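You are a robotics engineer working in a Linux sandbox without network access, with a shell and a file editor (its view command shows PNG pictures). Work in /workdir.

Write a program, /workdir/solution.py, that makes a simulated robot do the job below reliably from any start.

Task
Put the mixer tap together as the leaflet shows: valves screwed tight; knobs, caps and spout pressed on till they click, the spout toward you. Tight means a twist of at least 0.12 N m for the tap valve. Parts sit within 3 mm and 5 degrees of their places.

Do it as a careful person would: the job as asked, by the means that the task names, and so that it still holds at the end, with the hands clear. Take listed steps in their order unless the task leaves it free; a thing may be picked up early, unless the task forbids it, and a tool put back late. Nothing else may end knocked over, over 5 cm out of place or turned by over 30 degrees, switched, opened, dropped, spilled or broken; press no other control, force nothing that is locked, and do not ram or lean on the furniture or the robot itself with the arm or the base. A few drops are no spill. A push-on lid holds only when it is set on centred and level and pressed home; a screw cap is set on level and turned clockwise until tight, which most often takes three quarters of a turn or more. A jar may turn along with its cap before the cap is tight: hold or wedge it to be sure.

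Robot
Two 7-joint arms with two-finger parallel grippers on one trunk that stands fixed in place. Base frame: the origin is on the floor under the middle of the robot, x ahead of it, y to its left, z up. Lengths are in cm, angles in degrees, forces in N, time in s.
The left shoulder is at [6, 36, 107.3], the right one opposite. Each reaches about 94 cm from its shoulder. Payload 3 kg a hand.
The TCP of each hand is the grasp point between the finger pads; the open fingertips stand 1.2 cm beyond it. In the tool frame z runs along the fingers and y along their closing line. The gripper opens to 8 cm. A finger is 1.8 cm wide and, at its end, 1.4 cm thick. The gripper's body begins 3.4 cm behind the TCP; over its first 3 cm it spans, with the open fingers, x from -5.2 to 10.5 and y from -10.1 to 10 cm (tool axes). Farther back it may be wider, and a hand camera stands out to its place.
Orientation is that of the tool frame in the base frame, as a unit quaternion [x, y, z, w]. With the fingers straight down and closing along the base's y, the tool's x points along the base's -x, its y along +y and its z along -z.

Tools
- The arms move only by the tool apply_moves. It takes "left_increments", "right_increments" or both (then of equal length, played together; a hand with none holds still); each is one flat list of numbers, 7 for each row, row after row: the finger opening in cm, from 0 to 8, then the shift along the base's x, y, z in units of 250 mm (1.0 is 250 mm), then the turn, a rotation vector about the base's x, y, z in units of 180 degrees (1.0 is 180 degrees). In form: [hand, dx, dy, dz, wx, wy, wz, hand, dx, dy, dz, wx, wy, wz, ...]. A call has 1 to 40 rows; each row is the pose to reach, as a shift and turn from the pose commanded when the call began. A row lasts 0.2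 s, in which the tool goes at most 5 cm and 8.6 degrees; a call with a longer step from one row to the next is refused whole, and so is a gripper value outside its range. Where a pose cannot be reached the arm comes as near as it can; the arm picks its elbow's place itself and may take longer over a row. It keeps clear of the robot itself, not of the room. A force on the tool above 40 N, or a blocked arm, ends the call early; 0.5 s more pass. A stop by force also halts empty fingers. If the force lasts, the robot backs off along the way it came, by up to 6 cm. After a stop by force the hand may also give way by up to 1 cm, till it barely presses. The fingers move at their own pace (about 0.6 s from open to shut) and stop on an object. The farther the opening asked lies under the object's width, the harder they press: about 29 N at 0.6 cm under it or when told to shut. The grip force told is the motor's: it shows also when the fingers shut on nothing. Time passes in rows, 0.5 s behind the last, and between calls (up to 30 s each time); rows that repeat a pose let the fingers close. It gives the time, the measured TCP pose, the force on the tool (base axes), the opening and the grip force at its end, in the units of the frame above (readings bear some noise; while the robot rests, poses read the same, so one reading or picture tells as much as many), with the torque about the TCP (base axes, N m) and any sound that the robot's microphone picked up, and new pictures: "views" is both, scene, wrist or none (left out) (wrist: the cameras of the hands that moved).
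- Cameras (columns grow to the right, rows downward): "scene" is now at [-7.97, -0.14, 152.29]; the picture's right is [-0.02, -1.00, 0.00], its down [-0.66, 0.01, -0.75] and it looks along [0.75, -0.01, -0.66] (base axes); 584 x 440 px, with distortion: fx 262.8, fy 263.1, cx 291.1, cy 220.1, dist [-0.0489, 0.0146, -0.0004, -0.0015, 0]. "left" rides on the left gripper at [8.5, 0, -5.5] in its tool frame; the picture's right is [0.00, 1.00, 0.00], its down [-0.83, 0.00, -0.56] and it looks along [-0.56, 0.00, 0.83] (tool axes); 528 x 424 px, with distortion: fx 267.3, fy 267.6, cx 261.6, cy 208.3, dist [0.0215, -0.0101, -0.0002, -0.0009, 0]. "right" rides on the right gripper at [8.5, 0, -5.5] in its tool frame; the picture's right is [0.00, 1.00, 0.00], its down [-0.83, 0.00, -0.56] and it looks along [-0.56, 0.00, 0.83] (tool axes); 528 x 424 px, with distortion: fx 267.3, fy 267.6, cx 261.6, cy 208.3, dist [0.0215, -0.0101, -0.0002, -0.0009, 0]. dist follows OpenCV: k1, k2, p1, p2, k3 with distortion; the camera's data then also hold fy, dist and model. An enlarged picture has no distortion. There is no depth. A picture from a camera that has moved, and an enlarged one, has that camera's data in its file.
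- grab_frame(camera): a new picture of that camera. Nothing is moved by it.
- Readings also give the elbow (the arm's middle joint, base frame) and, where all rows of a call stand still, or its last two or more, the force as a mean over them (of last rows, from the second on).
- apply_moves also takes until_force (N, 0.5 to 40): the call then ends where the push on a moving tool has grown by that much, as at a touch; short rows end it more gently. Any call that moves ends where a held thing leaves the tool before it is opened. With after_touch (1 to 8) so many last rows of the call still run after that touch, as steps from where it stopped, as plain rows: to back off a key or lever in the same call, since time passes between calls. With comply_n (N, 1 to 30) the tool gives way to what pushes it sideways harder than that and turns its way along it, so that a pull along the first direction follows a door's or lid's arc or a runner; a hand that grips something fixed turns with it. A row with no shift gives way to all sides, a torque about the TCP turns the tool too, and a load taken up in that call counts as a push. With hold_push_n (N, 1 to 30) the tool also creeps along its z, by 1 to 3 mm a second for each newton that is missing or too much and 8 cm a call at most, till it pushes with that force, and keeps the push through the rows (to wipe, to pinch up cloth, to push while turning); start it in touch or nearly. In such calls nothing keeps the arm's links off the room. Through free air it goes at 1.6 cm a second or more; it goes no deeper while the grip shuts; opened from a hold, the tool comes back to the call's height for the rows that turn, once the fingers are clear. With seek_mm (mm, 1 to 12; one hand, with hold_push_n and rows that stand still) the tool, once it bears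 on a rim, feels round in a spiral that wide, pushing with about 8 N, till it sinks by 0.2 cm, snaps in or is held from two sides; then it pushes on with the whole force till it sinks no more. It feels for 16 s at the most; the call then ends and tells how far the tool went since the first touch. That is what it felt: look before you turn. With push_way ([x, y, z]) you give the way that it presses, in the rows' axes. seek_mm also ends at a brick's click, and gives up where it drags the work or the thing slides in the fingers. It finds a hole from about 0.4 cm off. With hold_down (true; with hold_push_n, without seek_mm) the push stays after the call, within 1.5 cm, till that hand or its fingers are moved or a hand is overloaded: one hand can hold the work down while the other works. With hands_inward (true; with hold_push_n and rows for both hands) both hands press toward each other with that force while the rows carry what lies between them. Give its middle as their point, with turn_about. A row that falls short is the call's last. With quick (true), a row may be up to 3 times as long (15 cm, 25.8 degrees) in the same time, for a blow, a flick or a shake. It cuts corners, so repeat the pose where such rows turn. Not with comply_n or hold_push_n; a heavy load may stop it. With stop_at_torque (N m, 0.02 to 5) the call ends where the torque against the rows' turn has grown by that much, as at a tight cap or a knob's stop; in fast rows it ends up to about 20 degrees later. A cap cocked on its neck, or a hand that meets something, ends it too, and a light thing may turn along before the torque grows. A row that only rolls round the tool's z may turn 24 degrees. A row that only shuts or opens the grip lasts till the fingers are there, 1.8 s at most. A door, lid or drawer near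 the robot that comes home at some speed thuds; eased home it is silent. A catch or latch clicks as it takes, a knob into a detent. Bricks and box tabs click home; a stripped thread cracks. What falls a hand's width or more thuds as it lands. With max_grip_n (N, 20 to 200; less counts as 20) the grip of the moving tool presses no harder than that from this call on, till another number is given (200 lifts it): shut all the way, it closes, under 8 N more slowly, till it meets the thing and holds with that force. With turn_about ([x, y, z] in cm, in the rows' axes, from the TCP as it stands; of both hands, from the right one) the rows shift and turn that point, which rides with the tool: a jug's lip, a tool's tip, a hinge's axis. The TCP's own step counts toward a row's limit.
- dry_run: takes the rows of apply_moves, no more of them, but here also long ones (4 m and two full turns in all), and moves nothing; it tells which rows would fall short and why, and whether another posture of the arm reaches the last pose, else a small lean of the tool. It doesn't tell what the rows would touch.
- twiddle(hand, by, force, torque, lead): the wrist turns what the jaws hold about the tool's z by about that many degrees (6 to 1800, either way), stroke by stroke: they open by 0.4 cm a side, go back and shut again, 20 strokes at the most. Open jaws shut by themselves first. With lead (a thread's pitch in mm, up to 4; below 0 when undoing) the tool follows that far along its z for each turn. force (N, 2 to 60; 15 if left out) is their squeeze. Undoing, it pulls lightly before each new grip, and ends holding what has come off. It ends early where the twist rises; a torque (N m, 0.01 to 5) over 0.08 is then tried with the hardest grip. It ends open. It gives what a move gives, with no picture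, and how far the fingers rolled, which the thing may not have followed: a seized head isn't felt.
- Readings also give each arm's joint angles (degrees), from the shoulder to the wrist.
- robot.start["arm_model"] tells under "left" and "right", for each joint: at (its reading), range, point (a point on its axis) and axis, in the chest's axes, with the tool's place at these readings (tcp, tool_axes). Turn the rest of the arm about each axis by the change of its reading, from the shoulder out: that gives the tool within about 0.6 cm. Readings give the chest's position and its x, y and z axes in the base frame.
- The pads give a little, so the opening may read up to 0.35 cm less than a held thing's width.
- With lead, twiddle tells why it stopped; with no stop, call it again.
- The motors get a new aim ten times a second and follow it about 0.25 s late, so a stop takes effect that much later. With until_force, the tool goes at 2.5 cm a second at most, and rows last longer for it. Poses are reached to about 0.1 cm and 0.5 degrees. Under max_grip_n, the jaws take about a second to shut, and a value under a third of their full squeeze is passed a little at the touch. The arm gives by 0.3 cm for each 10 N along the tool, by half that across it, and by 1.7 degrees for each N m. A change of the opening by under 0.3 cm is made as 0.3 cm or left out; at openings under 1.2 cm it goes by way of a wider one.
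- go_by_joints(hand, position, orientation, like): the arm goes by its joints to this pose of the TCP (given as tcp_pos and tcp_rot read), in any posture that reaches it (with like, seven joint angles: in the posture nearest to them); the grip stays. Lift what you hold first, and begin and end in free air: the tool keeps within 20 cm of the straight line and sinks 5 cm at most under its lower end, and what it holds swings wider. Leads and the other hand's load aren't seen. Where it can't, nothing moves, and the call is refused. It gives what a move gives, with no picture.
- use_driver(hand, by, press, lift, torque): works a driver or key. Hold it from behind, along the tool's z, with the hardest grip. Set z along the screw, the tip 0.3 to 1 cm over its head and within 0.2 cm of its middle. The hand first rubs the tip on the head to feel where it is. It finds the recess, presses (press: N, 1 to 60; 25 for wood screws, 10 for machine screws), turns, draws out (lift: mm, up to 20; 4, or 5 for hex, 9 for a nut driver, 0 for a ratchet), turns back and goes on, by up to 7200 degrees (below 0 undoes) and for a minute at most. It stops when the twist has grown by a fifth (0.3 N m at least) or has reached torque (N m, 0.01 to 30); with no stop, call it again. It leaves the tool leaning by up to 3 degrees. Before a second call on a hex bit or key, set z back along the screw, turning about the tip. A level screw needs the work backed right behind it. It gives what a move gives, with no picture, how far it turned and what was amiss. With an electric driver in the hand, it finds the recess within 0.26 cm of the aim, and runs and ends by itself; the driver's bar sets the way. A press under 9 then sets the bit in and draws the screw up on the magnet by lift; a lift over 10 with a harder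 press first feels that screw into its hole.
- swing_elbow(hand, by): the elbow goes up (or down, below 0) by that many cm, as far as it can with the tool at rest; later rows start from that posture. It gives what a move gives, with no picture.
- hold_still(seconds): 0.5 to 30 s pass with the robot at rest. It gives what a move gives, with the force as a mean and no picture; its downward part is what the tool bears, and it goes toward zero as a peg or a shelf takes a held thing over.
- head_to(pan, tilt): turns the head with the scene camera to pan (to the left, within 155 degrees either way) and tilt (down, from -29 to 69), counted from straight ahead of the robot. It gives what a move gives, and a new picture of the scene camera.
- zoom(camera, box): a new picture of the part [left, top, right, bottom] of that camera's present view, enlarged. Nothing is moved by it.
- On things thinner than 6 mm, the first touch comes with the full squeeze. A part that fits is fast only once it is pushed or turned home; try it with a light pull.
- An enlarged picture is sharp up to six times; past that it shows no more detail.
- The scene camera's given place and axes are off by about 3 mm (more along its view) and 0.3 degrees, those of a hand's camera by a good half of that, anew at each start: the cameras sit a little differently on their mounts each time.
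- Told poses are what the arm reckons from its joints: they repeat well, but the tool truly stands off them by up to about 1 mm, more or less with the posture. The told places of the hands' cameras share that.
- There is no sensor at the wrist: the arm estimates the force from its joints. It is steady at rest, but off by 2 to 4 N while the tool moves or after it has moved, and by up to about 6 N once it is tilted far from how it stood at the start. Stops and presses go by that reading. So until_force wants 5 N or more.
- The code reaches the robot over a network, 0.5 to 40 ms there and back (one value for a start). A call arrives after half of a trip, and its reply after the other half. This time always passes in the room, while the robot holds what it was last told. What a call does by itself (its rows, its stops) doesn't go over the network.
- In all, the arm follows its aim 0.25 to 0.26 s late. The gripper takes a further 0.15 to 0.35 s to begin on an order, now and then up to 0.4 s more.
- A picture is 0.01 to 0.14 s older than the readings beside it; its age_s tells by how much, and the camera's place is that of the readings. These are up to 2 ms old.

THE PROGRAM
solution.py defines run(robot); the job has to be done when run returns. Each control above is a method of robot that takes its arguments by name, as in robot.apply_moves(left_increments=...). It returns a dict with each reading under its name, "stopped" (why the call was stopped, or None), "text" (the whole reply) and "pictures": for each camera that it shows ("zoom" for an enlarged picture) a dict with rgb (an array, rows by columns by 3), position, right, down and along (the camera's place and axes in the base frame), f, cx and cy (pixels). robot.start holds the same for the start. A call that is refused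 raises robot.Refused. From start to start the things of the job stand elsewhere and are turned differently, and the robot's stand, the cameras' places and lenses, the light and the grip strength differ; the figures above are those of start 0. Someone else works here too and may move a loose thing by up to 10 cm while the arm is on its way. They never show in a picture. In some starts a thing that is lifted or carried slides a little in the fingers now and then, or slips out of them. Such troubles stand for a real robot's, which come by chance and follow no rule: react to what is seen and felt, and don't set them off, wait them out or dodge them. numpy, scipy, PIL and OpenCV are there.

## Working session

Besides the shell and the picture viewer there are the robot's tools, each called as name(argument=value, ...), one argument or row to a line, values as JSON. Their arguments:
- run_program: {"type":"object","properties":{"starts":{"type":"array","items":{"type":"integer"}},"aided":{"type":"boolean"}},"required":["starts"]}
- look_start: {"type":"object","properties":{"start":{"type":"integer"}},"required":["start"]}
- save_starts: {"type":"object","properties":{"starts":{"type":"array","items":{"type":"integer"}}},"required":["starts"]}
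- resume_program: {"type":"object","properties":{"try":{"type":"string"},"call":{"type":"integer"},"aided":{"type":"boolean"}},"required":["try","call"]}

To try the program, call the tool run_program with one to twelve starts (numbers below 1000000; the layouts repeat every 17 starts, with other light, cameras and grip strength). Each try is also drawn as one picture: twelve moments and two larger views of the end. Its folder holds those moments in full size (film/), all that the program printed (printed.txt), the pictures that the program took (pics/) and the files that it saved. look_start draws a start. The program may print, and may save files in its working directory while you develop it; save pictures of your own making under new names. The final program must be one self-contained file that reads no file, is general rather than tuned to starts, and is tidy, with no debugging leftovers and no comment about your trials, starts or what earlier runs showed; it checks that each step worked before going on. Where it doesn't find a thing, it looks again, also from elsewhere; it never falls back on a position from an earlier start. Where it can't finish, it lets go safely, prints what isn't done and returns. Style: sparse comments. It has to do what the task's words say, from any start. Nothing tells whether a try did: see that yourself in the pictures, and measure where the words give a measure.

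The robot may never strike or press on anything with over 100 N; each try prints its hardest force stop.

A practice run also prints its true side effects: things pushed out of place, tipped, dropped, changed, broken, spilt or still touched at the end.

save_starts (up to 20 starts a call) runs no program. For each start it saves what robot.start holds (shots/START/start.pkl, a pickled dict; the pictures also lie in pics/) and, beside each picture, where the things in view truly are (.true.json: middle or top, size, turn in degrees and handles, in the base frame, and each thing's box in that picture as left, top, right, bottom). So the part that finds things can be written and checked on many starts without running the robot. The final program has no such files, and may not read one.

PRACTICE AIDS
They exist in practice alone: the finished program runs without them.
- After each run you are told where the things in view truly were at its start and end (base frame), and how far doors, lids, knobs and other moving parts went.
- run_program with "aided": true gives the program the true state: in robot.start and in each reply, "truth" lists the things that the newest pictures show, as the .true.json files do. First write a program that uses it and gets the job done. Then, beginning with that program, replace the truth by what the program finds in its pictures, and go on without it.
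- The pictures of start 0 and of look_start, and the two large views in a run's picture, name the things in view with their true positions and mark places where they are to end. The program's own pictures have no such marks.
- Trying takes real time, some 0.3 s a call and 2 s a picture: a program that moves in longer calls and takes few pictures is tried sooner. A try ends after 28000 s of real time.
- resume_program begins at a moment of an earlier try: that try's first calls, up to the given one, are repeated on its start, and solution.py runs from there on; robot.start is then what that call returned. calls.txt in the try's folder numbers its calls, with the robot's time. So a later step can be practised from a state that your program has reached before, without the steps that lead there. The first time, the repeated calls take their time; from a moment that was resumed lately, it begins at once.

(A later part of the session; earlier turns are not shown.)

```bash
cd /workdir && cat src/22_fit.py src/25_parts.py src/27_find.py src/35_room.py
```

```text
def outline(view, shape, pose, spacing):
    """The shape's edge points that the view can show, in the shape's axes."""
    pts, tangents = shape.edges(pose.local(view.pos), spacing)
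    world = pose.apply(pts)
    shown = view.inside(view.project(world)) & ~view.blocked(world)
    return pts[shown], tangents[shown]


def grid(*spans, step):
    return np.array(list(itertools.product(*[np.arange(-s, s + 1e-6, step) if s else [0.0] for s in spans])))


def search(views, shape, poses, shifts, blur, bonus=0.0, spacing=0.25):
    """The best of the given poses and shifts, with its share of supported edge."""
    best = -1.0, poses[0]
    for pose in poses:
        total, count = np.zeros(len(shifts)), 0
        for view in views:
            pts, tangents = outline(view, shape, pose, spacing)
            if len(pts):
                total += view.support(pose.apply(pts), tangents @ pose.r.T, blur * view.scale(pose.p), shifts).sum(1)
                count += len(pts)
        total = total / max(count, 1) + bonus
        k = np.argmax(total)
        if count > 8 and total[k] > best[0]:
            best = total[k], pose + shifts[k]
    return best


def refine(views, shape, pose, slack, basis=np.eye(3), reaches=(6, 4, 3, 2)):
    """The fitted pose and its support. slack: play in shift and turn along the basis' axes."""
    def moved(x):
        return Pose(pose.p + basis @ x[:3], from_rotvec(basis @ x[3:]) @ pose.r)

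    def model(pts, tangents):
        return lambda x: (moved(x).apply(pts), tangents @ moved(x).r.T)

    x = np.zeros(6)
    for reach in reaches:
        shown = [(view, outline(view, shape, moved(x), 0.1)) for view in views]
        items = [(view, model(*edges)) for view, edges in shown if len(edges[0]) > 8]
        if not items:
            return 0.0, pose
        x = polish(items, x, slack, reach)
    return float(np.concatenate([view.support(*m(x), 1.5)[0] for view, m in items]).mean()), moved(x)
# ---------------------------------------------------------------- the kit
# Heights count from a part's foot, and on the tap and the rack from the table.

BOARD, BODY, SIDE, CENTRE, LIP = 3.0, 5.6, 7.4, 9.8, 0.3
SPREAD, DOTS = 7.6, 3.7
RACK, RIDGE, SOCKET, SOCKET_FLOOR = 1.4, 2.2, 3.3, 1.2


def post(radius, height):
    return Solid((0, -height), (radius, -height, 0), (radius, -0.09), (radius - 0.09, 0), (1.1, 0),
                 (1.1, LIP), (1.045, LIP), (0.96, 0.14), (0.96, -1.3, 0), (0, -1.3))


def seat(side):
    """The middle of a post's shoulder in the tap's axes: x to the back, y to the red side."""
    return np.array([0, side * SPREAD, SIDE if side else CENTRE])


def dot(side):
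    return np.array([-DOTS, side * SPREAD, BOARD])


SIDE_POST, CENTRE_POST = post(1.6, SIDE - BODY), post(1.5, CENTRE - BODY)
DOT = Solid((0, 0), (0.65, 0, 0), (0.65, 0.02), (0, 0.02))
TAP = Group((seat(0), CENTRE_POST), *((seat(s), SIDE_POST) for s in (1, -1)), *((dot(s), DOT) for s in (1, -1)),
            (0 * Z, Blocks([((-4.7, -11.4, 0), (4.7, 11.4, BOARD - 0.02)), ((-2.4, -9, 0), (2.4, 9, BODY - 0.1))])))
SPOUT_STAND = Solid((0, RACK), (2.2, RACK), (2.2, SOCKET), (1.5, SOCKET), (1.5, 4.48), (0.95, 4.95), (0.89, 4.96, 0),
                    (0.89, 11, 0), (0, 11))


def spread(pts, count):
    """So many of the points, each as far as can be from those before it."""
    chosen, gap = [], np.linalg.norm(pts - pts.mean(0), axis=1)
    for _ in range(count):
        chosen.append(pts[np.argmax(gap)])
        gap = np.minimum(gap, np.linalg.norm(pts - chosen[-1], axis=1))
    return np.array(chosen)


class Kind:
    """A sort of part: its shape and colour, the width gripped, and the fingertips' height on it."""

    def __init__(self, name, colour, width, tips, shape):
        self.name, self.colour, self.width, self.tips, self.shape = name, colour, width, tips, shape
        self.skin = shape.skin()
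        self.soft = colour == "black"
        self.middle = shape.top / 2 * Z
        patch = self.skin[self.skin[:, 2] > (shape.top - 0.45 if colour == "grey" else 0.15)]
        self.patch = spread(patch, 130)

    def rests(self):
        """The poses in which it can lie on a table, its middle over the origin and its axis toward x."""
        side = self.skin[np.abs(self.skin[:, 1]) < 1e-6][:, ::2]
        hull = cv2.convexHull(side.astype(np.float32))[:, 0].astype(float)
        hull = cv2.approxPolyDP(hull.astype(np.float32), 0.03, True)[:, 0].astype(float)
        weight = np.array([0, np.average(side[:, 1], weights=np.abs(side[:, 0]) + 1e-3)])
        poses = []
        for a, b in zip(hull, np.roll(hull, -1, 0)):
            along = unit(b - a)
            up = unit(weight - a - along * ((weight - a) @ along))
            if norm(b - a) > 0.55 and 0 < (weight - a) @ along < norm(b - a) and up[0] < 1e-3:
                rot = turn(Y, angle(np.array([up[0], 0, up[1]]), Z))
                poses.append(Pose([-(rot @ self.middle)[0], 0, -a @ up], rot))
        return sorted(poses, key=lambda p: -p.axis[2])


O_RING = Solid((1.15, 0.1), (1.24, 0), (1.41, 0), (1.51, 0.1), (1.51, 0.3), (1.41, 0.4), (1.24, 0.4), (1.15, 0.3))
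BUTTON = Solid((0, 0), (0.89, 0, 0), (0.97, 0.09), (0.97, 0.68, 0), (1.3, 0.68), (1.3, 1.29), (1.1, 1.5), (0, 1.5))

INSERT = Kind("flow insert", "green", 1.76, 0.8, Solid(
    (0, 0), (0.79, 0), (0.88, 0.09), (0.88, 1.51), (0.79, 1.6), (0, 1.6)))
COLLAR = Kind("spout collar", "grey", 4.6, 0.2, Solid(
    (1.56, 0, 0), (2.3, 0), (2.3, 0.7), (2.0, 1.3), (1.56, 1.3)))
JUMPER = Kind("washer jumper", "brass", 0.6, 1.6, Solid(
    (0, 0), (0.79, 0, 0), (0.855, 0.065), (0.855, 0.4), (0.855, 0.65), (0.3, 0.65, 0), (0.3, 2.83), (0.23, 2.9),
    (0, 2.9)))
SEAL = Kind("valve seal", "black", 3.0, 0.03, O_RING)
RING = Kind("spout ring", "white", 3.0, 0.03, O_RING)
VALVE = Kind("tap valve", "brass", 0.8, 3.1, Nut(
    2.2, 1.06, 2.3, (0, 1.5), (0.37, 1.5, 0), (0.37, 0.2), (0.55, 0), (0.82, 0), (0.92, 0.1, 0), (0.92, 0.85),
    (1.5, 0.85), (1.5, 1.06), (0.7, 1.06, 0), (0.7, 2.3), (0.7, 2.88, 0), (0.63, 2.95), (0.4, 2.95, 0),
    (0.4, 4.4), (0.3, 4.5), (0, 4.5)))
SHROUD = Kind("valve shroud", "grey", 4.05, 2.0, Solid(
    (1.9, 0, 0), (2.1, 0), (1.985, 3.85), (1.795, 4.2), (0.765, 4.2), (0.765, 4.1, 0), (1.8, 4.0, 0)))
KNOB = Kind("tap knob", "grey", 4.5, 0.9, Solid(
    (0, 0), (2.15, 0, 0), (2.15, 2.6, 0), (2.0, 3.1), (1.135, 3.1), (1.03, 3.0), (1.03, 2.5, 0), (0, 2.5)))
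RED_CAP = Kind("red index cap", "red", 2.6, 0.72, BUTTON)
BLUE_CAP = Kind("blue index cap", "blue", 2.6, 0.72, BUTTON)
SPOUT = Kind("swan-neck spout", "grey", 1.8, 12.5, SwanNeck(
    0.89, 10.0, 4.5, 7.7, (0, 0), (0.7, 0, 0), (0.9, 0.25), (0.9, 2.1, 0), (1.5, 2.1), (1.5, 3.28), (0.95, 3.75),
    (0, 3.75)))
KIT = [INSERT, COLLAR, JUMPER, JUMPER, SEAL, SEAL, RING, VALVE, VALVE,
       SHROUD, SHROUD, KNOB, KNOB, RED_CAP, BLUE_CAP, SPOUT]
# ---------------------------------------------------------------- finding things

def circle(radius, count=12):
    return radius * np.array([heading(a) for a in np.arange(count) * 360 / count])


def find_tap(view):
    """The tap's pose from the brass mouths of its side posts and the dots beside them, or None."""
    mask = cv2.morphologyEx(view.paint("brass").astype(np.uint8), cv2.MORPH_CLOSE, np.ones((7, 7), np.uint8))
    _, _, stats, _ = cv2.connectedComponentsWithStats(mask)
    stats = stats[1:][np.argsort(-stats[1:, 4])[:20]]
    mouths = view.on_level(stats[:, :2] + stats[:, 2:4] / 2, view.pos[2] - 1) - view.pos
    best = 0.3, None
    for (left, wide), (right, _) in itertools.permutations(zip(mouths, stats[:, 2]), 2):
        drop = 2 * SPREAD / max(norm(left - right), 1e-6)
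        pose = Pose(view.pos + drop * (left + right) / 2 - (SIDE + LIP) * Z, turn(Z, bearing(left - right) - 90))
        if not 45 < pose.p[2] < 105 or not 1.2 < wide / view.scale(view.pos + drop * left) < 3.2:
            continue
        marks = [view.painted(colour, pose.apply(dot(side) + grid(1, 1, 0, step=0.25)))
                 for colour, side in (("red", 1), ("blue", -1))]
        if max(marks) > 0.08:
            sight = unit(pose.p - view.pos)
            poses = [pose @ Pose(0 * Z, turn(Z, a)) + d * sight for a in (-1.5, 0, 1.5) for d in (-2, 0, 2)]
            _, pose = search([view], TAP, poses, grid(0.5, 0.5, 0, step=0.1), 0.1)
            best = max(best, refine([view], TAP, pose, [3, 3, 3, 0, 0, 3], reaches=(4, 3, 2)), key=lambda b: b[0])
    return best[1]


def colour_fit(view, colour, pts, shifts=np.zeros((1, 3))):
    """For each shift, a bonus for the colour being on the points and not around them."""
    inside = view.painted(colour, shifts[:, None] + pts[:45])
    if colour in ("grey", "white"):
        return 0.1 * (inside - 0.7)
    middle = pts.mean(0)
    across = frame(view.pos - middle)[:, :2]
    cells = grid(3.2, 3.2, step=0.4)
    gap = np.linalg.norm(cells[:, None] - (pts - middle) @ across, axis=2).min(1)
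    halo = middle + cells[(gap > 0.45) & (gap < 1.3)] @ across.T
    return 0.6 * (inside - 0.7) - 1.5 * view.painted(colour, shifts[:, None] + halo)


def scan(view, shape, colour, patch, rests, spots):
    """Fitted (merit, pose) of a shape that rests over one of the spots, the best first."""
    least = 0.3 if colour in ("grey", "white") else 0.45
    spots = spots[view.inside(view.project(spots), 5)]
    spots = spots[view.painted(colour, spots[:, None] + np.vstack([r.apply(patch[:12]) for r in rests[::4]])) > 0.15]
    spots = spots[view.painted("wood", spots[:, None] + circle(shape.radius + 1)) > 0.3]
    spots = spots[~view.blocked(spots + rests[0].apply(patch.mean(0)))]
    found = []
    for rest in rests:
        near = spots[view.painted(colour, spots[:, None] + rest.apply(patch[:45])) > least]
        blocks = np.unique(near[:, :2] // 3, axis=0, return_inverse=True)[1].ravel()
        for block in set(blocks):
            here = near[blocks == block]
            pose = rest + here.mean(0)
            shifts = (here[:, None] - here.mean(0) + grid(0.13, 0.13, 0, step=0.13)).reshape(-1, 3)
            found.append(search([view], shape, [pose], shifts, 0.09, colour_fit(view, colour, pose.apply(patch), shifts)))
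    fitted = []
    for merit, pose in sorted(found, key=lambda f: -f[0]):
        if merit > 0.17 and len(fitted) < 6 and all(norm(pose.p - p.p) > 2.5 for _, p in fitted):
            if shown_share(view, shape, pose) > 0.5:
                support, pose = settle([view], shape, pose, 0.2, (3, 2, 2))
                merit = support * shown_share(view, shape, pose) + colour_fit(view, colour, pose.apply(patch))[0]
                fitted.append((merit, pose))
    return sorted(fitted, key=lambda f: -f[0])


def shown_share(view, shape, pose):
    """One if the view shows most of the shape's edges, less if it doesn't."""
    whole = len(shape.edges(pose.local(view.pos), 0.4)[0])
    return min(1.0, len(outline(view, shape, pose, 0.4)[0]) / (0.8 * whole + 1e-9))


def settle(views, shape, pose, span, reaches=(6, 4, 3, 2), lift=0.05):
    """Fits a shape that rests on something level and lies within span of the pose."""
    rolls = range(0, 60, 12) if isinstance(shape, Nut) else (0,)
    turns = (0,) if angle(pose.axis, Z) % 177 < 3 and not isinstance(shape, SwanNeck) else (-6, 0, 6)
    middle = pose.apply(shape.top / 2 * Z) if not isinstance(shape, SwanNeck) else pose.p
    poses = [about(pose, middle, turn(Z, a) @ turn(pose.axis, roll)) for a in turns for roll in rolls]
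    step = max(0.04, span / 22)
    _, pose = search(views, shape, poses, grid(span, span, 0, step=step), step)
    return refine(views, shape, pose, [1, 1, lift, 0, 0, 8], reaches=reaches)


def turned(rest, step=12):
    """A resting pose in all the headings that look different."""
    return [Pose(0 * Z, turn(Z, a)) @ rest for a in (range(0, 360, step) if abs(rest.axis[2]) < 0.99 else (0,))]


def usual_rest(kind):
    """Valves lie on their sides; the other parts stand."""
    return next(r for r in kind.rests() if kind is not VALVE or 95 < angle(r.axis, Z) < 120)


def find_parts(view, kind, spots, fallen=False):
    """Where the picture shows a kind of part over the spots on the table, as (support, pose)."""
    if kind is SPOUT:
        patch = circle(1.2, 12) + 4.7 * Z
        stands = scan(view, SPOUT_STAND, "grey", patch, [Pose(0 * Z)], spots)
        found = []
        for _, stand in stands[:3]:
            poses = [Pose(stand.p + SOCKET_FLOOR * Z, turn(Z, a) @ turn(Y, 2)) for a in range(0, 360, 5)]
            _, pose = search([view], kind.shape, poses, grid(0.1, 0.1, 0, step=0.1), 0.15)
            found.append(refine([view], kind.shape, pose, [0.2, 0.2, 0.05, 2, 2, 8]))
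        return found
    rests = kind.rests()
    if kind.shape is O_RING:
        rests = [Pose(h * Z) for h in ((RIDGE, RACK, 0) if fallen else (RIDGE,))]
    elif not fallen:
        rests = [usual_rest(kind)]
    return [f for rest in rests for f in scan(view, kind.shape, kind.colour, kind.patch, turned(rest), spots)]
# ---------------------------------------------------------------- clearance

class Gripper(Blocks):
    """The hand as boxes in the tool's axes, for a given opening."""
    FINGER = [((-0.9, 0, -0.6), (0.9, 1.42, 1.2)), ((-1, 0.6, -1.6), (1, 2.0, -0.6)),
              ((-1.1, 0.6, -3.4), (1.1, 2.7, -1.6))]
    PALM = [((-2.0, -10.2, -5), (2.0, 10.2, -3.4)), ((-2.7, -10.4, -10), (2.7, 10.4, -5)),
            ((-5.2, -1.65, -8.6), (-2.7, 1.65, -3.95)), ((6.9, -1.4, -7.7), (10.5, 1.4, -4.0)),
            ((2.7, -0.8, -10), (7.5, 0.8, -7))]
    WRIST = [((-4.5, -2.6, -26), (4.5, 2.6, -10)), ((-3.2, -11, -17), (3.2, 11, -10))]

    def __init__(self, opening):
        right = np.array(self.FINGER) + opening / 2 * Y
        self.fingers = np.vstack([right, np.sort(right * [1, -1, 1], axis=1)])
        super().__init__(np.vstack([self.fingers, self.PALM[:2]]) + [[-0.03], [0.03]])

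    def skin(self):
        return np.vstack([box_skin(self.fingers, 0.7), PALM_SKIN])


def box_gap(boxes, pts):
    low, high = np.asarray(boxes, float).transpose(1, 0, 2)[:, :, None]
    return float(np.linalg.norm(np.maximum(np.maximum(low - pts, pts - high), 0), axis=2).min())


def palm_gap(tool, pts):
    return box_gap(Gripper.PALM + Gripper.WRIST, tool.local(pts))


def box_skin(boxes, spacing):
    out = []
    for low, high in np.asarray(boxes, float):
        counts = np.ceil((high - low) / spacing).astype(int)
        cells = np.array(list(itertools.product(*[range(c + 1) for c in counts]))) / counts
        out.append(low + (high - low) * cells[((cells == 0) | (cells == 1)).any(1)])
    return np.vstack(out)


PALM_SKIN = np.vstack([box_skin(Gripper.PALM, 1.0), box_skin(Gripper.WRIST, 2.0)])
FINE_FINGERS = box_skin(Gripper(0.01).fingers, 0.5)
FINE_SKIN = np.vstack([FINE_FINGERS, box_skin(Gripper.PALM, 0.45), box_skin(Gripper.WRIST, 1.5)])
FINE_SPREAD = np.pad(np.sign(FINE_FINGERS) * Y, ((0, len(FINE_SKIN) - len(FINE_FINGERS)), (0, 0)))


def cramp(room):
    """The cost of working with so little room."""
    return np.interp(room, [-2, -0.01, 0, 0.25, 0.5, 0.75, 1, 1.5, 2, 3], [400, 100, 40, 14, 6, 3, 1.6, 0.6, 0.2, 0])


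class Relief:
    """A height map of all that stands on the table, which tells how much room a shape has."""
    CELL, ORIGIN, SIZE = 0.125, np.array([5.0, -85.0]), (1360, 1040)
    GAPS = (0.125, 0.25, 0.375, 0.5, 0.75, 1.0, 1.5, 2.0, 3.0)

    def __init__(self, table):
        self.table = table
        self.heights = np.zeros(self.SIZE, np.float32)
        self.layers = None

    def cells(self, pts):
        index = np.round((pts[..., :2] - self.ORIGIN) / self.CELL).astype(int)
        return np.clip(index[..., 1], 0, self.SIZE[0] - 1), np.clip(index[..., 0], 0, self.SIZE[1] - 1)

    def add(self, pts):
        np.maximum.at(self.heights, self.cells(pts), pts[:, 2])
        self.layers = None

    def gap(self, pts):
        """For each row of points the gap to the relief, up to 3; below 0 if they meet."""
        if self.layers is None:
            self.layers = [cv2.morphologyEx(self.heights, cv2.MORPH_CLOSE, np.ones((5, 5), np.uint8))]
            for before, gap in zip((0,) + self.GAPS, self.GAPS):
                size = 2 * round((gap - before) / self.CELL) + 1
                disc = cv2.getStructuringElement(cv2.MORPH_ELLIPSE, (size, size))
                self.layers.append(cv2.dilate(self.layers[-1], disc) + 0.85 * (gap - before))
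        cells, z = self.cells(pts), pts[..., 2]
        depth = np.maximum(np.maximum(self.layers[0][cells], self.table) - z, 0).sum(1)
        gaps = np.where(depth > 0, -0.02 - 0.05 * np.sqrt(depth), 0)
        free = np.flatnonzero(depth == 0)
        for gap, layer in zip(self.GAPS, self.layers[1:]):
            free = free[(z[free] > layer[cells[0][free], cells[1][free]]).all(1)]
            gaps[free] = gap
        return gaps

    def room(self, pos, rot, skin):
        """The gap for each pose of a hand, whose palm also keeps off the table."""
        pts = pos[:, None] + skin @ rot.transpose(0, 2, 1)
        return np.minimum(self.gap(pts), np.where(skin[..., 2] < -3.3, pts[..., 2], np.inf).min(1) - self.table)


def clutter(view, tap, known):
    """A relief of whatever else stands on the table. known: points on the things that are accounted for."""
    relief = Relief(tap.p[2])
    rows, cols = np.indices(Relief.SIZE)
    ground = np.dstack([np.dstack([cols, rows]) * Relief.CELL + Relief.ORIGIN, np.full(Relief.SIZE, relief.table)])

    def morph(mask, operation, cm):
        size = 2 * round(cm / Relief.CELL / 2) + 1
        return cv2.morphologyEx(mask, operation, cv2.getStructuringElement(cv2.MORPH_ELLIPSE, (size, size)))

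    px = view.project(ground)
    colour = sample(view.log(2.0), px)
    warmth = colour[..., 0] - colour[..., 2]
    warm = warmth > 0.8 * np.median(warmth[relief.cells(tap.apply(grid(12, 25, 0, step=1)))])
    ours = np.zeros(Relief.SIZE, np.uint8)
    ours[relief.cells(view.on_level(view.project(known), relief.table))] = 1
    ours = morph(ours, cv2.MORPH_DILATE, 2.5)
    wood = ours | (sample(view.paint("wood"), px) > 0.5)
    labels = cv2.connectedComponents(morph(ours | (wood & warm), cv2.MORPH_OPEN, 6))[1]
    level = tap.local(ground)[..., :2]
    low, high = np.percentile(level[labels == max(labels[relief.cells(tap.p)], 1)], [0.4, 99.6], axis=0)
    table = ((level > low) & (level < high)).all(2).astype(np.uint8)
    other = morph(morph(1 - wood, cv2.MORPH_OPEN, 0.5), cv2.MORPH_CLOSE, 4)
    standing = other & morph(table, cv2.MORPH_ERODE, 5) & view.inside(px)
    for height in range(2, 30, 2):
        relief.heights[standing > 0] = relief.table + max(height, 6)
        standing &= other[relief.cells(view.on_level(view.project(ground + height * Z), relief.table))]
        if height % 4 == 0 and height > 6:
            standing = morph(standing, cv2.MORPH_ERODE, 1)
    return relief
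```

```bash
cd /workdir && cat src/50_grips.py src/60_bench.py src/70_plan.py
```

```text
# ---------------------------------------------------------------- grips

PAD = np.array([0, 0, 0.3])
TIPS = np.array([[-0.85, 0, 1.2], [0.85, 0, 1.2]])


class Grip:
    """The tool's pose in a part's axes. A rough grip is only good for setting the part down elsewhere."""

    def __init__(self, kind, pose, cost=0.0, rough=False):
        self.pose, self.cost, self.rough = pose, cost, rough
        pts = pose.local(kind.skin)
        between = (np.abs(pts - PAD)[:, ::2] < 0.9).all(1)
        self.width = 2 * np.abs(pts[between, 1]).max(initial=0)
        self.wide = self.width + 1.3
        self.tilt = angle(pose.axis, -Z)


def centred(held):
    """A part's pose in the tool's axes once the pads have squared it up."""
    height = (PAD - held.p) @ held.axis
    axis, y = unit(held.axis * [1, 0, 1]), Y * (1 if held.r[1, 1] >= 0 else -1)
    foot = (held.p + height * held.axis) * [1, 0, 1] - height * axis
    return Pose(foot, np.column_stack([np.cross(y, axis), y, axis]))


def grip_at(point, rot, anchor=PAD):
    return Pose(point - rot @ anchor, rot)


def from_above(tips, tilt):
    """The tool's pose over the origin with the lowest edge of its fingertips at a height."""
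    rot = turn(Y, tilt) @ DOWN
    corner = np.array([-0.8 * np.sign(tilt), 0, 1.2])
    anchor = np.array([-0.45 * np.clip(tilt / 20, -1, 1), 0, 0.75])
    return grip_at((tips + (rot @ (anchor - corner))[2]) * Z, rot, anchor)


def top_grip(kind, tilt):
    return Grip(kind, from_above(kind.tips, tilt), (abs(tilt) / (7 if kind.soft else 14)) ** 1.5)


def spout_grips():
    shape, grips = SPOUT.shape, []
    arch = shape.rise * Z + shape.bend * (X - turn(Y, 32) @ X)
    for tilt, flip in itertools.product((0, 8, -8, 16, -16, 25, -25), (0, 180)):
        grips.append(Grip(SPOUT, grip_at(arch, turn(Y, tilt) @ turn(Z, flip) @ DOWN), abs(tilt) / 12 + 8 * bool(flip)))
    for height, tilt, flip in itertools.product((6, 8), (45, 60, 80), (0, 180)):
        grips.append(Grip(SPOUT, grip_at(height * Z, turn(Y, -tilt) @ turn(Z, flip) @ DOWN), 2))
    return grips


@functools.cache
def top_grips(kind):
    """Grips on a part that stands the right way up."""
    tilts = (0,) if kind is VALVE else (0, 6, -6, 12, -12, 20, -20, 27, 34, 41)
    grips = spout_grips() if kind is SPOUT else [top_grip(kind, t) for t in tilts]
    return [g for g in grips if palm_gap(g.pose, kind.skin) > 0.3]


def lying(pose):
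    """The same pose of a turned part, with its y level and its x upward."""
    y = unit(np.cross(pose.axis, Z))
    return Pose(pose.p, np.column_stack([np.cross(y, pose.axis), y, pose.axis]))


def valve_grips():
    """Grips across the hexagon of a lying valve."""
    grips = []
    for flip, lean in itertools.product((0, 180), (0, 9, 18, 30, 42)):
        rot = turn(Y, 90 + lean) @ turn(Z, flip) @ DOWN
        grips.append(Grip(VALVE, grip_at((2.08 + lean / 55) * Z, rot, 0.5 * Z), lean / 5))
    return grips


def grips_on(kind, pose):
    return top_grips(kind) if upright(pose) else valve_grips()


def upright(pose):
    return angle(pose.axis, Z) < 20


def spins(kind, pose):
    """The turns about a part's axis under which one grip can be had."""
    if kind is SPOUT or abs(pose.axis[2]) < 0.94:
        return [Pose(0 * Z)]
    return [Pose(0 * Z, turn(Z, a)) for a in range(0, 360, 15)]


def hand_gap(first, second):
    """The room between two hands that hold a part with these grips."""
    pts = first.pose.local(second.pose.apply(Gripper(second.wide).skin()))
    fingers, palm = pts[:-len(PALM_SKIN)], pts[-len(PALM_SKIN):]
    boxes = Gripper(first.wide).fingers
    return min(box_gap(Gripper.PALM + Gripper.WRIST, pts), box_gap(boxes, palm), 8 * box_gap(boxes, fingers))
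# ---------------------------------------------------------------- the bench

# A part's post, and its foot's height over the post's shoulder: clear of all, the lowest and the highest at
# which it is let go, and in the end.
Step = namedtuple("Step", "kind post clear low high home")

STEPS = [Step(INSERT, 0, 0.3, -0.6, -0.1, -4.0), Step(COLLAR, 0, 0.3, -4.0, -2.4, -4.2),
         *(Step(JUMPER, side, 0.3, -1.0, -0.3, -1.2) for side in (1, -1)),
         *(Step(SEAL, side, 1.7, 0.33, 0.6, 0) for side in (1, -1)), Step(RING, 0, 0.3, 0.1, 0.6, 0),
         *(Step(VALVE, side, 1.7, -0.1, 0.35, -0.3) for side in (1, -1)),
         *(Step(SHROUD, side, 4.2, -1.65, -0.8, -1.75) for side in (1, -1)),
         *(Step(KNOB, side, 4.2, 2.6, 3.05, 2.65) for side in (1, -1)),
         Step(RED_CAP, 1, 5.75, 5.25, 5.5, 5.2), Step(BLUE_CAP, -1, 5.75, 5.25, 5.5, 5.2),
         Step(SPOUT, 0, 0.4, -1.65, -1.2, -1.72)]


def slab(length, width, top, corner=0.0):
    pts = grid(length, width, 0, step=0.25)
    beyond = np.maximum(np.abs(pts[:, :2]) - [length - corner, width - corner], 0)
    return pts[np.linalg.norm(beyond, axis=1) <= corner + 0.01] + top * Z


POSTS = {1: SIDE_POST, 0: CENTRE_POST, -1: SIDE_POST}
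TAP_SKIN = np.vstack([slab(4.75, 11.5, BOARD), slab(2.5, 10.25, BODY, 2.5)])
RACK_SKIN = np.vstack([slab(11, 4.5, RACK) - 7.6 * X, slab(7, 0.5, RIDGE) - 10 * X, slab(2.25, 2.25, SOCKET, 2.25)])


class Thing:
    """A part, which is held, fitted by a step, or else loose. Its pose is None while it isn't known."""

    def __init__(self, kind):
        self.kind = kind
        self.pose = self.held = self.step = None
        self.rough = False

    @property
    def loose(self):
        return self.held is None and self.step is None

    @property
    def middle(self):
        return self.pose.apply(self.kind.middle)


class Bench:
    """What is known to stand on the table."""

    def __init__(self, tap):
        self.tap, self.table = tap, tap.p[2]
        self.things = [Thing(kind) for kind in KIT]
        self.rack = None
        self.clutter = Relief(self.table)
        self.spots, self.places = (tap.apply(grid(23, 45, 0, step=step)) for step in (0.39, 2))

    def post(self, side):
        return self.tap @ Pose(seat(side))

    def goal(self, step, height):
        """A part's pose on its post; the spout's outlet points to the side of the dots."""
        return self.post(step.post) @ Pose(height * Z, turn(Z, 180))

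    def standing(self, without=None):
        return [t for t in self.things if t is not without and t.held is None and t.pose is not None]

    def missing(self):
        return [t for t in self.things if t.loose and t.pose is None]

    def stack(self, side):
        return [t for t in self.things if t.step and t.step.post == side]

    def points(self, without=None, post=None):
        pts = [self.tap.apply(TAP_SKIN)] + [self.post(s).apply(POSTS[s].skin()) for s in POSTS if s != post]
        pts += [t.pose.apply(t.kind.skin) for t in self.standing(without) if t not in self.stack(post)]
        return np.vstack(pts + ([self.rack.apply(RACK_SKIN)] if self.rack else []))

    def relief(self, without=None, post=None):
        relief = Relief(self.table)
        relief.heights[:] = self.clutter.heights
        relief.add(self.points(without, post))
        return relief

    def screens(self, point, without=None):
        """The things that may hide what lies at the point."""
        near = [t for t in self.standing(without) if norm((t.middle - point)[:2]) < 12]
        return [(self.tap, TAP)] + [(t.pose, t.kind.shape) for t in near]

    def release_height(self, step, grip):
        """How low the part can be brought before the hand meets what is on the post."""
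        shoulder = self.post(step.post).p[2]
        rims = np.vstack([POSTS[step.post].profile] +
                         [t.kind.shape.profile + [0, t.pose.p[2] - shoulder] for t in self.stack(step.post)])
        pts = grip.pose.apply(Gripper(1.3 if step.kind.soft else grip.width).skin())
        over = np.linalg.norm(pts[:, None, :2], axis=2) < rims[:, 0] + 0.15
        margin = np.where(np.arange(len(pts)) < len(pts) - len(PALM_SKIN), 0.06, 0.4)
        return max(step.low, ((rims[:, 1] - (pts[:, 2] - margin)[:, None])[over]).max(initial=-99))

    def take_stock(self, view, spots, fallen=False):
        """Gives the missing things the places at which the view shows them."""
        view.screens.append((self.tap, TAP))
        kinds = dict.fromkeys(t.kind for t in self.missing())
        found = [(merit, kind, pose) for kind in kinds for merit, pose in find_parts(view, kind, spots, fallen)]
        for merit, kind, pose in sorted(found, key=lambda f: -f[0]):
            thing = next((t for t in self.missing() if t.kind is kind), None)
            middle = pose.apply(kind.middle)
            taken = any(norm((t.middle - middle)[:2]) < (3.8 if t.kind.colour == kind.colour == "grey" else 1.8)
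                        for t in self.standing())
            if thing and not taken and merit > (0.22 if kind.colour == "brass" or kind is SPOUT else 0.33):
                thing.pose = pose if abs(pose.axis[2]) > 0.94 else lying(pose)
                note("found", kind.name, merit, pose.p, pose.axis)
        self.align_rack()

    def align_rack(self):
        """The spout stands at one end of the rack and points away from the rings."""
        spout = self.things[-1]
        rings = [t.pose.p for t in self.standing() if t.kind.shape is O_RING and t.pose.p[2] > self.table + 1.8
                 and t.loose and spout.pose and norm((t.pose.p - spout.pose.p)[:2]) < 17]
        if rings and spout.loose:
            self.rack = Pose([*spout.pose.p[:2], self.table], turn(Z, bearing(spout.pose.p - np.mean(rings, 0))))
            spout.pose = self.rack @ Pose(SOCKET_FLOOR * Z, turn(Y, 2))

    def on_rack(self, thing):
        if not (self.rack and thing.loose and thing.pose):
            return False
        x, y, z = self.rack.local(thing.pose.p)
        return -19 < x < 4 and abs(y) < 4.5 and z > 1

    def shift_rack(self, shift):
        for thing in [t for t in self.things if self.on_rack(t)]:
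            thing.pose += shift
        self.rack += shift

    def free_spots(self, without, count):
        """Bare places on the table between the robot and the tap, where a part may be set down."""
        relief = self.relief(without)
        spots = self.tap.apply(grid(15, 30, 0, step=1.5))
        gaps = relief.gap(spots[:, None] + np.vstack([circle(2), circle(4, 20)]) + 0.1 * Z)
        cost = np.maximum(np.hypot(spots[:, 0], np.abs(spots[:, 1]) + 36), 70) + 8 * (3 - gaps)
        chosen = []
        for spot in spots[np.argsort(cost)][np.sort(cost) < 110]:
            if len(chosen) < count and all(norm(spot - other) > 7 for other in chosen):
                chosen.append(spot)
        return chosen
# ---------------------------------------------------------------- planning

Way = namedtuple("Way", "cost action hand grip tool")
HOVER, RELAY, HAND_OVER, HOPELESS = 6.0, 8.0, 12.0, 90.0


def cheapest(ways):
    return min(ways, key=lambda way: way.cost, default=Way(np.inf, None, None, None, None))


class Planner:
    """Chooses the hands, grips and detours that bring one thing to its place."""

    def __init__(self, bench, hands, step, thing):
        self.bench, self.hands, self.step, self.thing, self.kind = bench, hands, step, thing, step.kind
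        self.here, self.there = bench.relief(thing), bench.relief(thing, step.post)
        self.direct, self.spares = functools.cache(self.direct), functools.cache(self.spares)

    def ways(self, action, hand, grip, poses, relief, hover=HOVER):
        """For each pose of the part the best way to have it there with this grip."""
        turns = spins(self.kind, poses[0])
        tools = [pose @ spin @ grip.pose for pose in poses for spin in turns]
        cost = hand.rate(tools, grip.wide, relief, hover)
        eyes = np.array([tool.apply(CAMERA.p) + hover * Z for tool in tools])
        aims = np.repeat([pose.apply(self.kind.middle) for pose in poses], len(turns), axis=0)
        sights = aims[:, None] + np.linspace(0.2, 0.8, 15)[:, None] * (eyes - aims)[:, None]
        cost = (cost + 6 * (relief.gap(sights) < 0.5)).reshape(len(poses), -1)
        return [Way(row.min(), action, hand, grip, tools[i * len(turns) + row.argmin()]) for i, row in enumerate(cost)]

    def direct(self, hand, grip):
        height = self.bench.release_height(self.step, grip)
        if height > self.step.high or grip.tilt > (8 if self.kind is VALVE else 85 if self.kind is SPOUT else 50):
            return cheapest([])
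        goal = self.bench.goal(self.step, height)
        way = self.ways("fit", hand, grip, [goal], self.there, self.step.clear + 2.5 - height)[0]
        return way._replace(cost=way.cost + grip.cost)

    def handed(self, hand, grip):
        other, ways = self.hands[hand is self.hands[0]], []
        for second in top_grips(self.kind):
            cost = HAND_OVER + self.direct(other, second).cost
            for a in (0,) if self.kind is SPOUT else (0, 90, 180, 270) if cost < HOPELESS else ():
                spun = Grip(self.kind, Pose(0 * Z, turn(Z, a)) @ second.pose)
                ways.append(Way(cost + cramp(hand_gap(grip, spun)), "hand over", other, spun, None))
        return cheapest(ways)

    def finish(self, hand, grip):
        if grip.rough:
            return cheapest([])
        way = self.direct(hand, grip)
        return way if way.cost < HAND_OVER else cheapest([way, self.handed(hand, grip)])

    def takes(self, poses):
        """For each pose, all ways to pick the part up there."""
        columns = [self.ways("pick", hand, grip, poses, self.here)
                   for hand in self.hands for grip in grips_on(self.kind, poses[0])]
        return [[way._replace(cost=way.cost + way.grip.cost) for way in row if way.cost < HOPELESS]
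                for row in zip(*columns)]

    def awkward(self, hand, tries):
        """Cost, tool pose and opening for rows of heading, tilt, roll, shifts along x and y, and depth."""
        kind, pose = self.kind, self.thing.pose
        skin = pose.apply(kind.skin[::5])
        height = skin[:, 2].max() - self.bench.table
        lowest, highest = (kind.tips, max(kind.tips, height - 0.6)) if upright(pose) else (0.15, 0.3)
        tools, penalties = [], []
        for way, tilt, roll, ahead, side, share in tries:
            askew = 90 if abs(pose.axis[2]) > 0.94 else angle(heading(way + 90), pose.axis * [1, 1, 0])
            askew = min(askew, 180 - askew)
            centre = pose.apply(kind.middle if askew < 15 or kind is not VALVE else 1.4 * Z)
            tool = from_above(lowest + share * (highest - lowest), tilt)
            ahead *= 0.45 if abs(tilt) < 15 or ahead * tilt < 0 else 0.15
            side *= (3.6 - kind.shape.radius) * (upright(pose) and height < 1.5 * kind.shape.radius)
            tools.append(Pose([*centre[:2], self.bench.table], turn(Z, way)) @
                         (about(tool, tool.p, turn(X, roll)) + [ahead, side, 0]))
            penalties.append(abs(tilt) / 14 + abs(roll) / 2.5 + 8 * abs(ahead) + 2.5 * abs(side) +
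                             1.5 * share * (highest - lowest) +
                             np.interp(askew, [10, 16, 44, 52, 90], [6, 200, 200, 5, 0]))
        pos, rot = np.array([t.p for t in tools]), np.array([t.r for t in tools])
        local = (skin - pos[:, None]) @ rot
        between = (np.abs(local[..., 0]) < 1.6) & (local[..., 2] < 1.8)
        openings = 2 * np.where(between, np.abs(local[..., 1]), 0).max(1) + 0.8
        room = self.here.room(pos, rot, FINE_SKIN + openings[:, None, None] / 2 * FINE_SPREAD)
        beyond = np.maximum(hand.arm.overreach(pos, rot), 0) + np.maximum(openings - 8, 0)
        return cramp(room) + penalties + 100 * beyond, tools, openings

    def wedged(self, hand):
        """Searches at random for a way to a part that the usual grips can't get at."""
        if norm((self.thing.middle - hand.arm.shoulder)[:2]) > 92 or self.kind is SPOUT or self.kind.shape is O_RING:
            return cheapest([])
        random = np.random.default_rng(0)
        low, high = np.array([[-20, -50, -12, -1, -1, 0], [380, 50, 12, 1, 1, 1]])
        tries = random.uniform(low, high, (900, 6))
        for spread in (0.1, 0.07, 0.05, 0.04, 0.03, 0.02, 0.01, 0):
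            cost, tools, openings = self.awkward(hand, tries)
            best = np.argsort(cost)[:80]
            if spread < 0.06:
                cost[best] += np.minimum(hand.rate([tools[i] for i in best], 0, self.here, arm_only=True), 150)
                best = best[np.argsort(cost[best])]
            tries = np.repeat(tries[best[:20]], 15, axis=0)
            noise = spread * random.normal(size=tries.shape) * (np.arange(len(tries)) % 15 > 0)[:, None]
            tries = np.clip(tries + noise * (high - low) * [0.5, 1, 2, 3, 2, 2], low, high)
        tool, rough = tools[best[0]], not upright(self.thing.pose)
        held = tool.inverse() @ self.thing.pose
        grip = Grip(self.kind, (held if rough else centred(held)).inverse(), 4, rough)
        grip.wide = openings[best[0]]
        note("wedged", hand.name, cost[best[0]], tries[0], openings[best[0]])
        return Way(cost[best[0]] + grip.cost, "pick", hand, grip, tool)

    def picks(self):
        ways = self.takes([self.thing.pose])[0]
        if cheapest(ways).cost > 14:
            ways += [self.wedged(hand) for hand in self.hands]
        return sorted((way for way in ways if way.cost < HOPELESS), key=lambda way: way.cost)

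    def spares(self):
        """Poses in which the part may be set down on the way, and the cost from each of them on."""
        if self.kind is SPOUT:
            poses = [self.bench.goal(self.step, -1.56) @ Pose(0 * Z, turn(Z, a)) for a in range(0, 360, 30)]
        else:
            rest = usual_rest(self.kind)
            rests = [rest] if upright(rest) else [lying(r) for r in turned(rest, 45)]
            poses = [r + spot for spot in self.bench.free_spots(self.thing, 10) for r in rests]
        return poses, [min((way.cost + self.finish(way.hand, way.grip).cost for way in row), default=np.inf)
                       for row in (self.takes(poses) if poses else [])]

    def relayed(self, hand, grip):
        poses, costs = self.spares()
        ways = self.ways("set down", hand, grip, poses, self.here) if poses else []
        return cheapest(way._replace(cost=way.cost + RELAY + cost) for way, cost in zip(ways, costs))

    def needless(self, cost):
        return cost < RELAY + 4 + HAND_OVER * (self.kind is VALVE)

    def onward(self, hand, grip):
        """What to do next with the part in this hand."""
        way = self.finish(hand, grip)
        return way if self.needless(way.cost) else cheapest([way, self.relayed(hand, grip)])

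    def begin(self, follows=None):
        """How to pick the part up, with the cost of all that follows."""
        best, picks = cheapest([]), self.picks()
        for follow in follows or (self.finish, self.relayed):
            for way in picks:
                if way.cost < best.cost:
                    best = cheapest([best, way._replace(cost=way.cost + follow(way.hand, way.grip).cost)])
            if self.needless(best.cost):
                break
        return best

    def meetings(self, giver, way):
        """Poses of the giving hand, low over bare table, at which the other can take the part; the best first."""
        held, taker = giver.load.held, way.hand
        heights = (20, 26) if self.kind is SPOUT else (12, 17)
        tools = [Pose(spot + height * Z, turn(Z, yaw) @ turn(Y, tilt) @ DOWN)
                 for spot in self.bench.free_spots(self.thing, 5) for height in heights
                 for yaw in (60, 90, 120, -60, -90, -120) for tilt in (-85, -60, -45, 45, 60, 85)]
        takes = [tool @ held @ way.grip.pose for tool in tools]
        cost = giver.rate(tools, giver.opening + 2, self.here, 0) + taker.rate(takes, way.grip.wide, self.here, 0)
        order = [i for i in np.argsort(cost)[:60] if cost[i] < HOPELESS]
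        if not order:
            return []
        links = [hand.arm.links(hand.arm.solve(np.array([poses[i].p for i in order]),
                                               np.array([poses[i].r for i in order]))[0])
                 for hand, poses in ((giver, tools), (taker, takes))]
        apart = np.linalg.norm(links[0][:, :, None] - links[1][:, None], axis=3).min((1, 2))
        cost = cost[order] + 2 * np.maximum(28 - apart, 0) + [tools[i].p[2] / 10 for i in order]
        return [tools[order[i]] for i in np.argsort(cost)]
```

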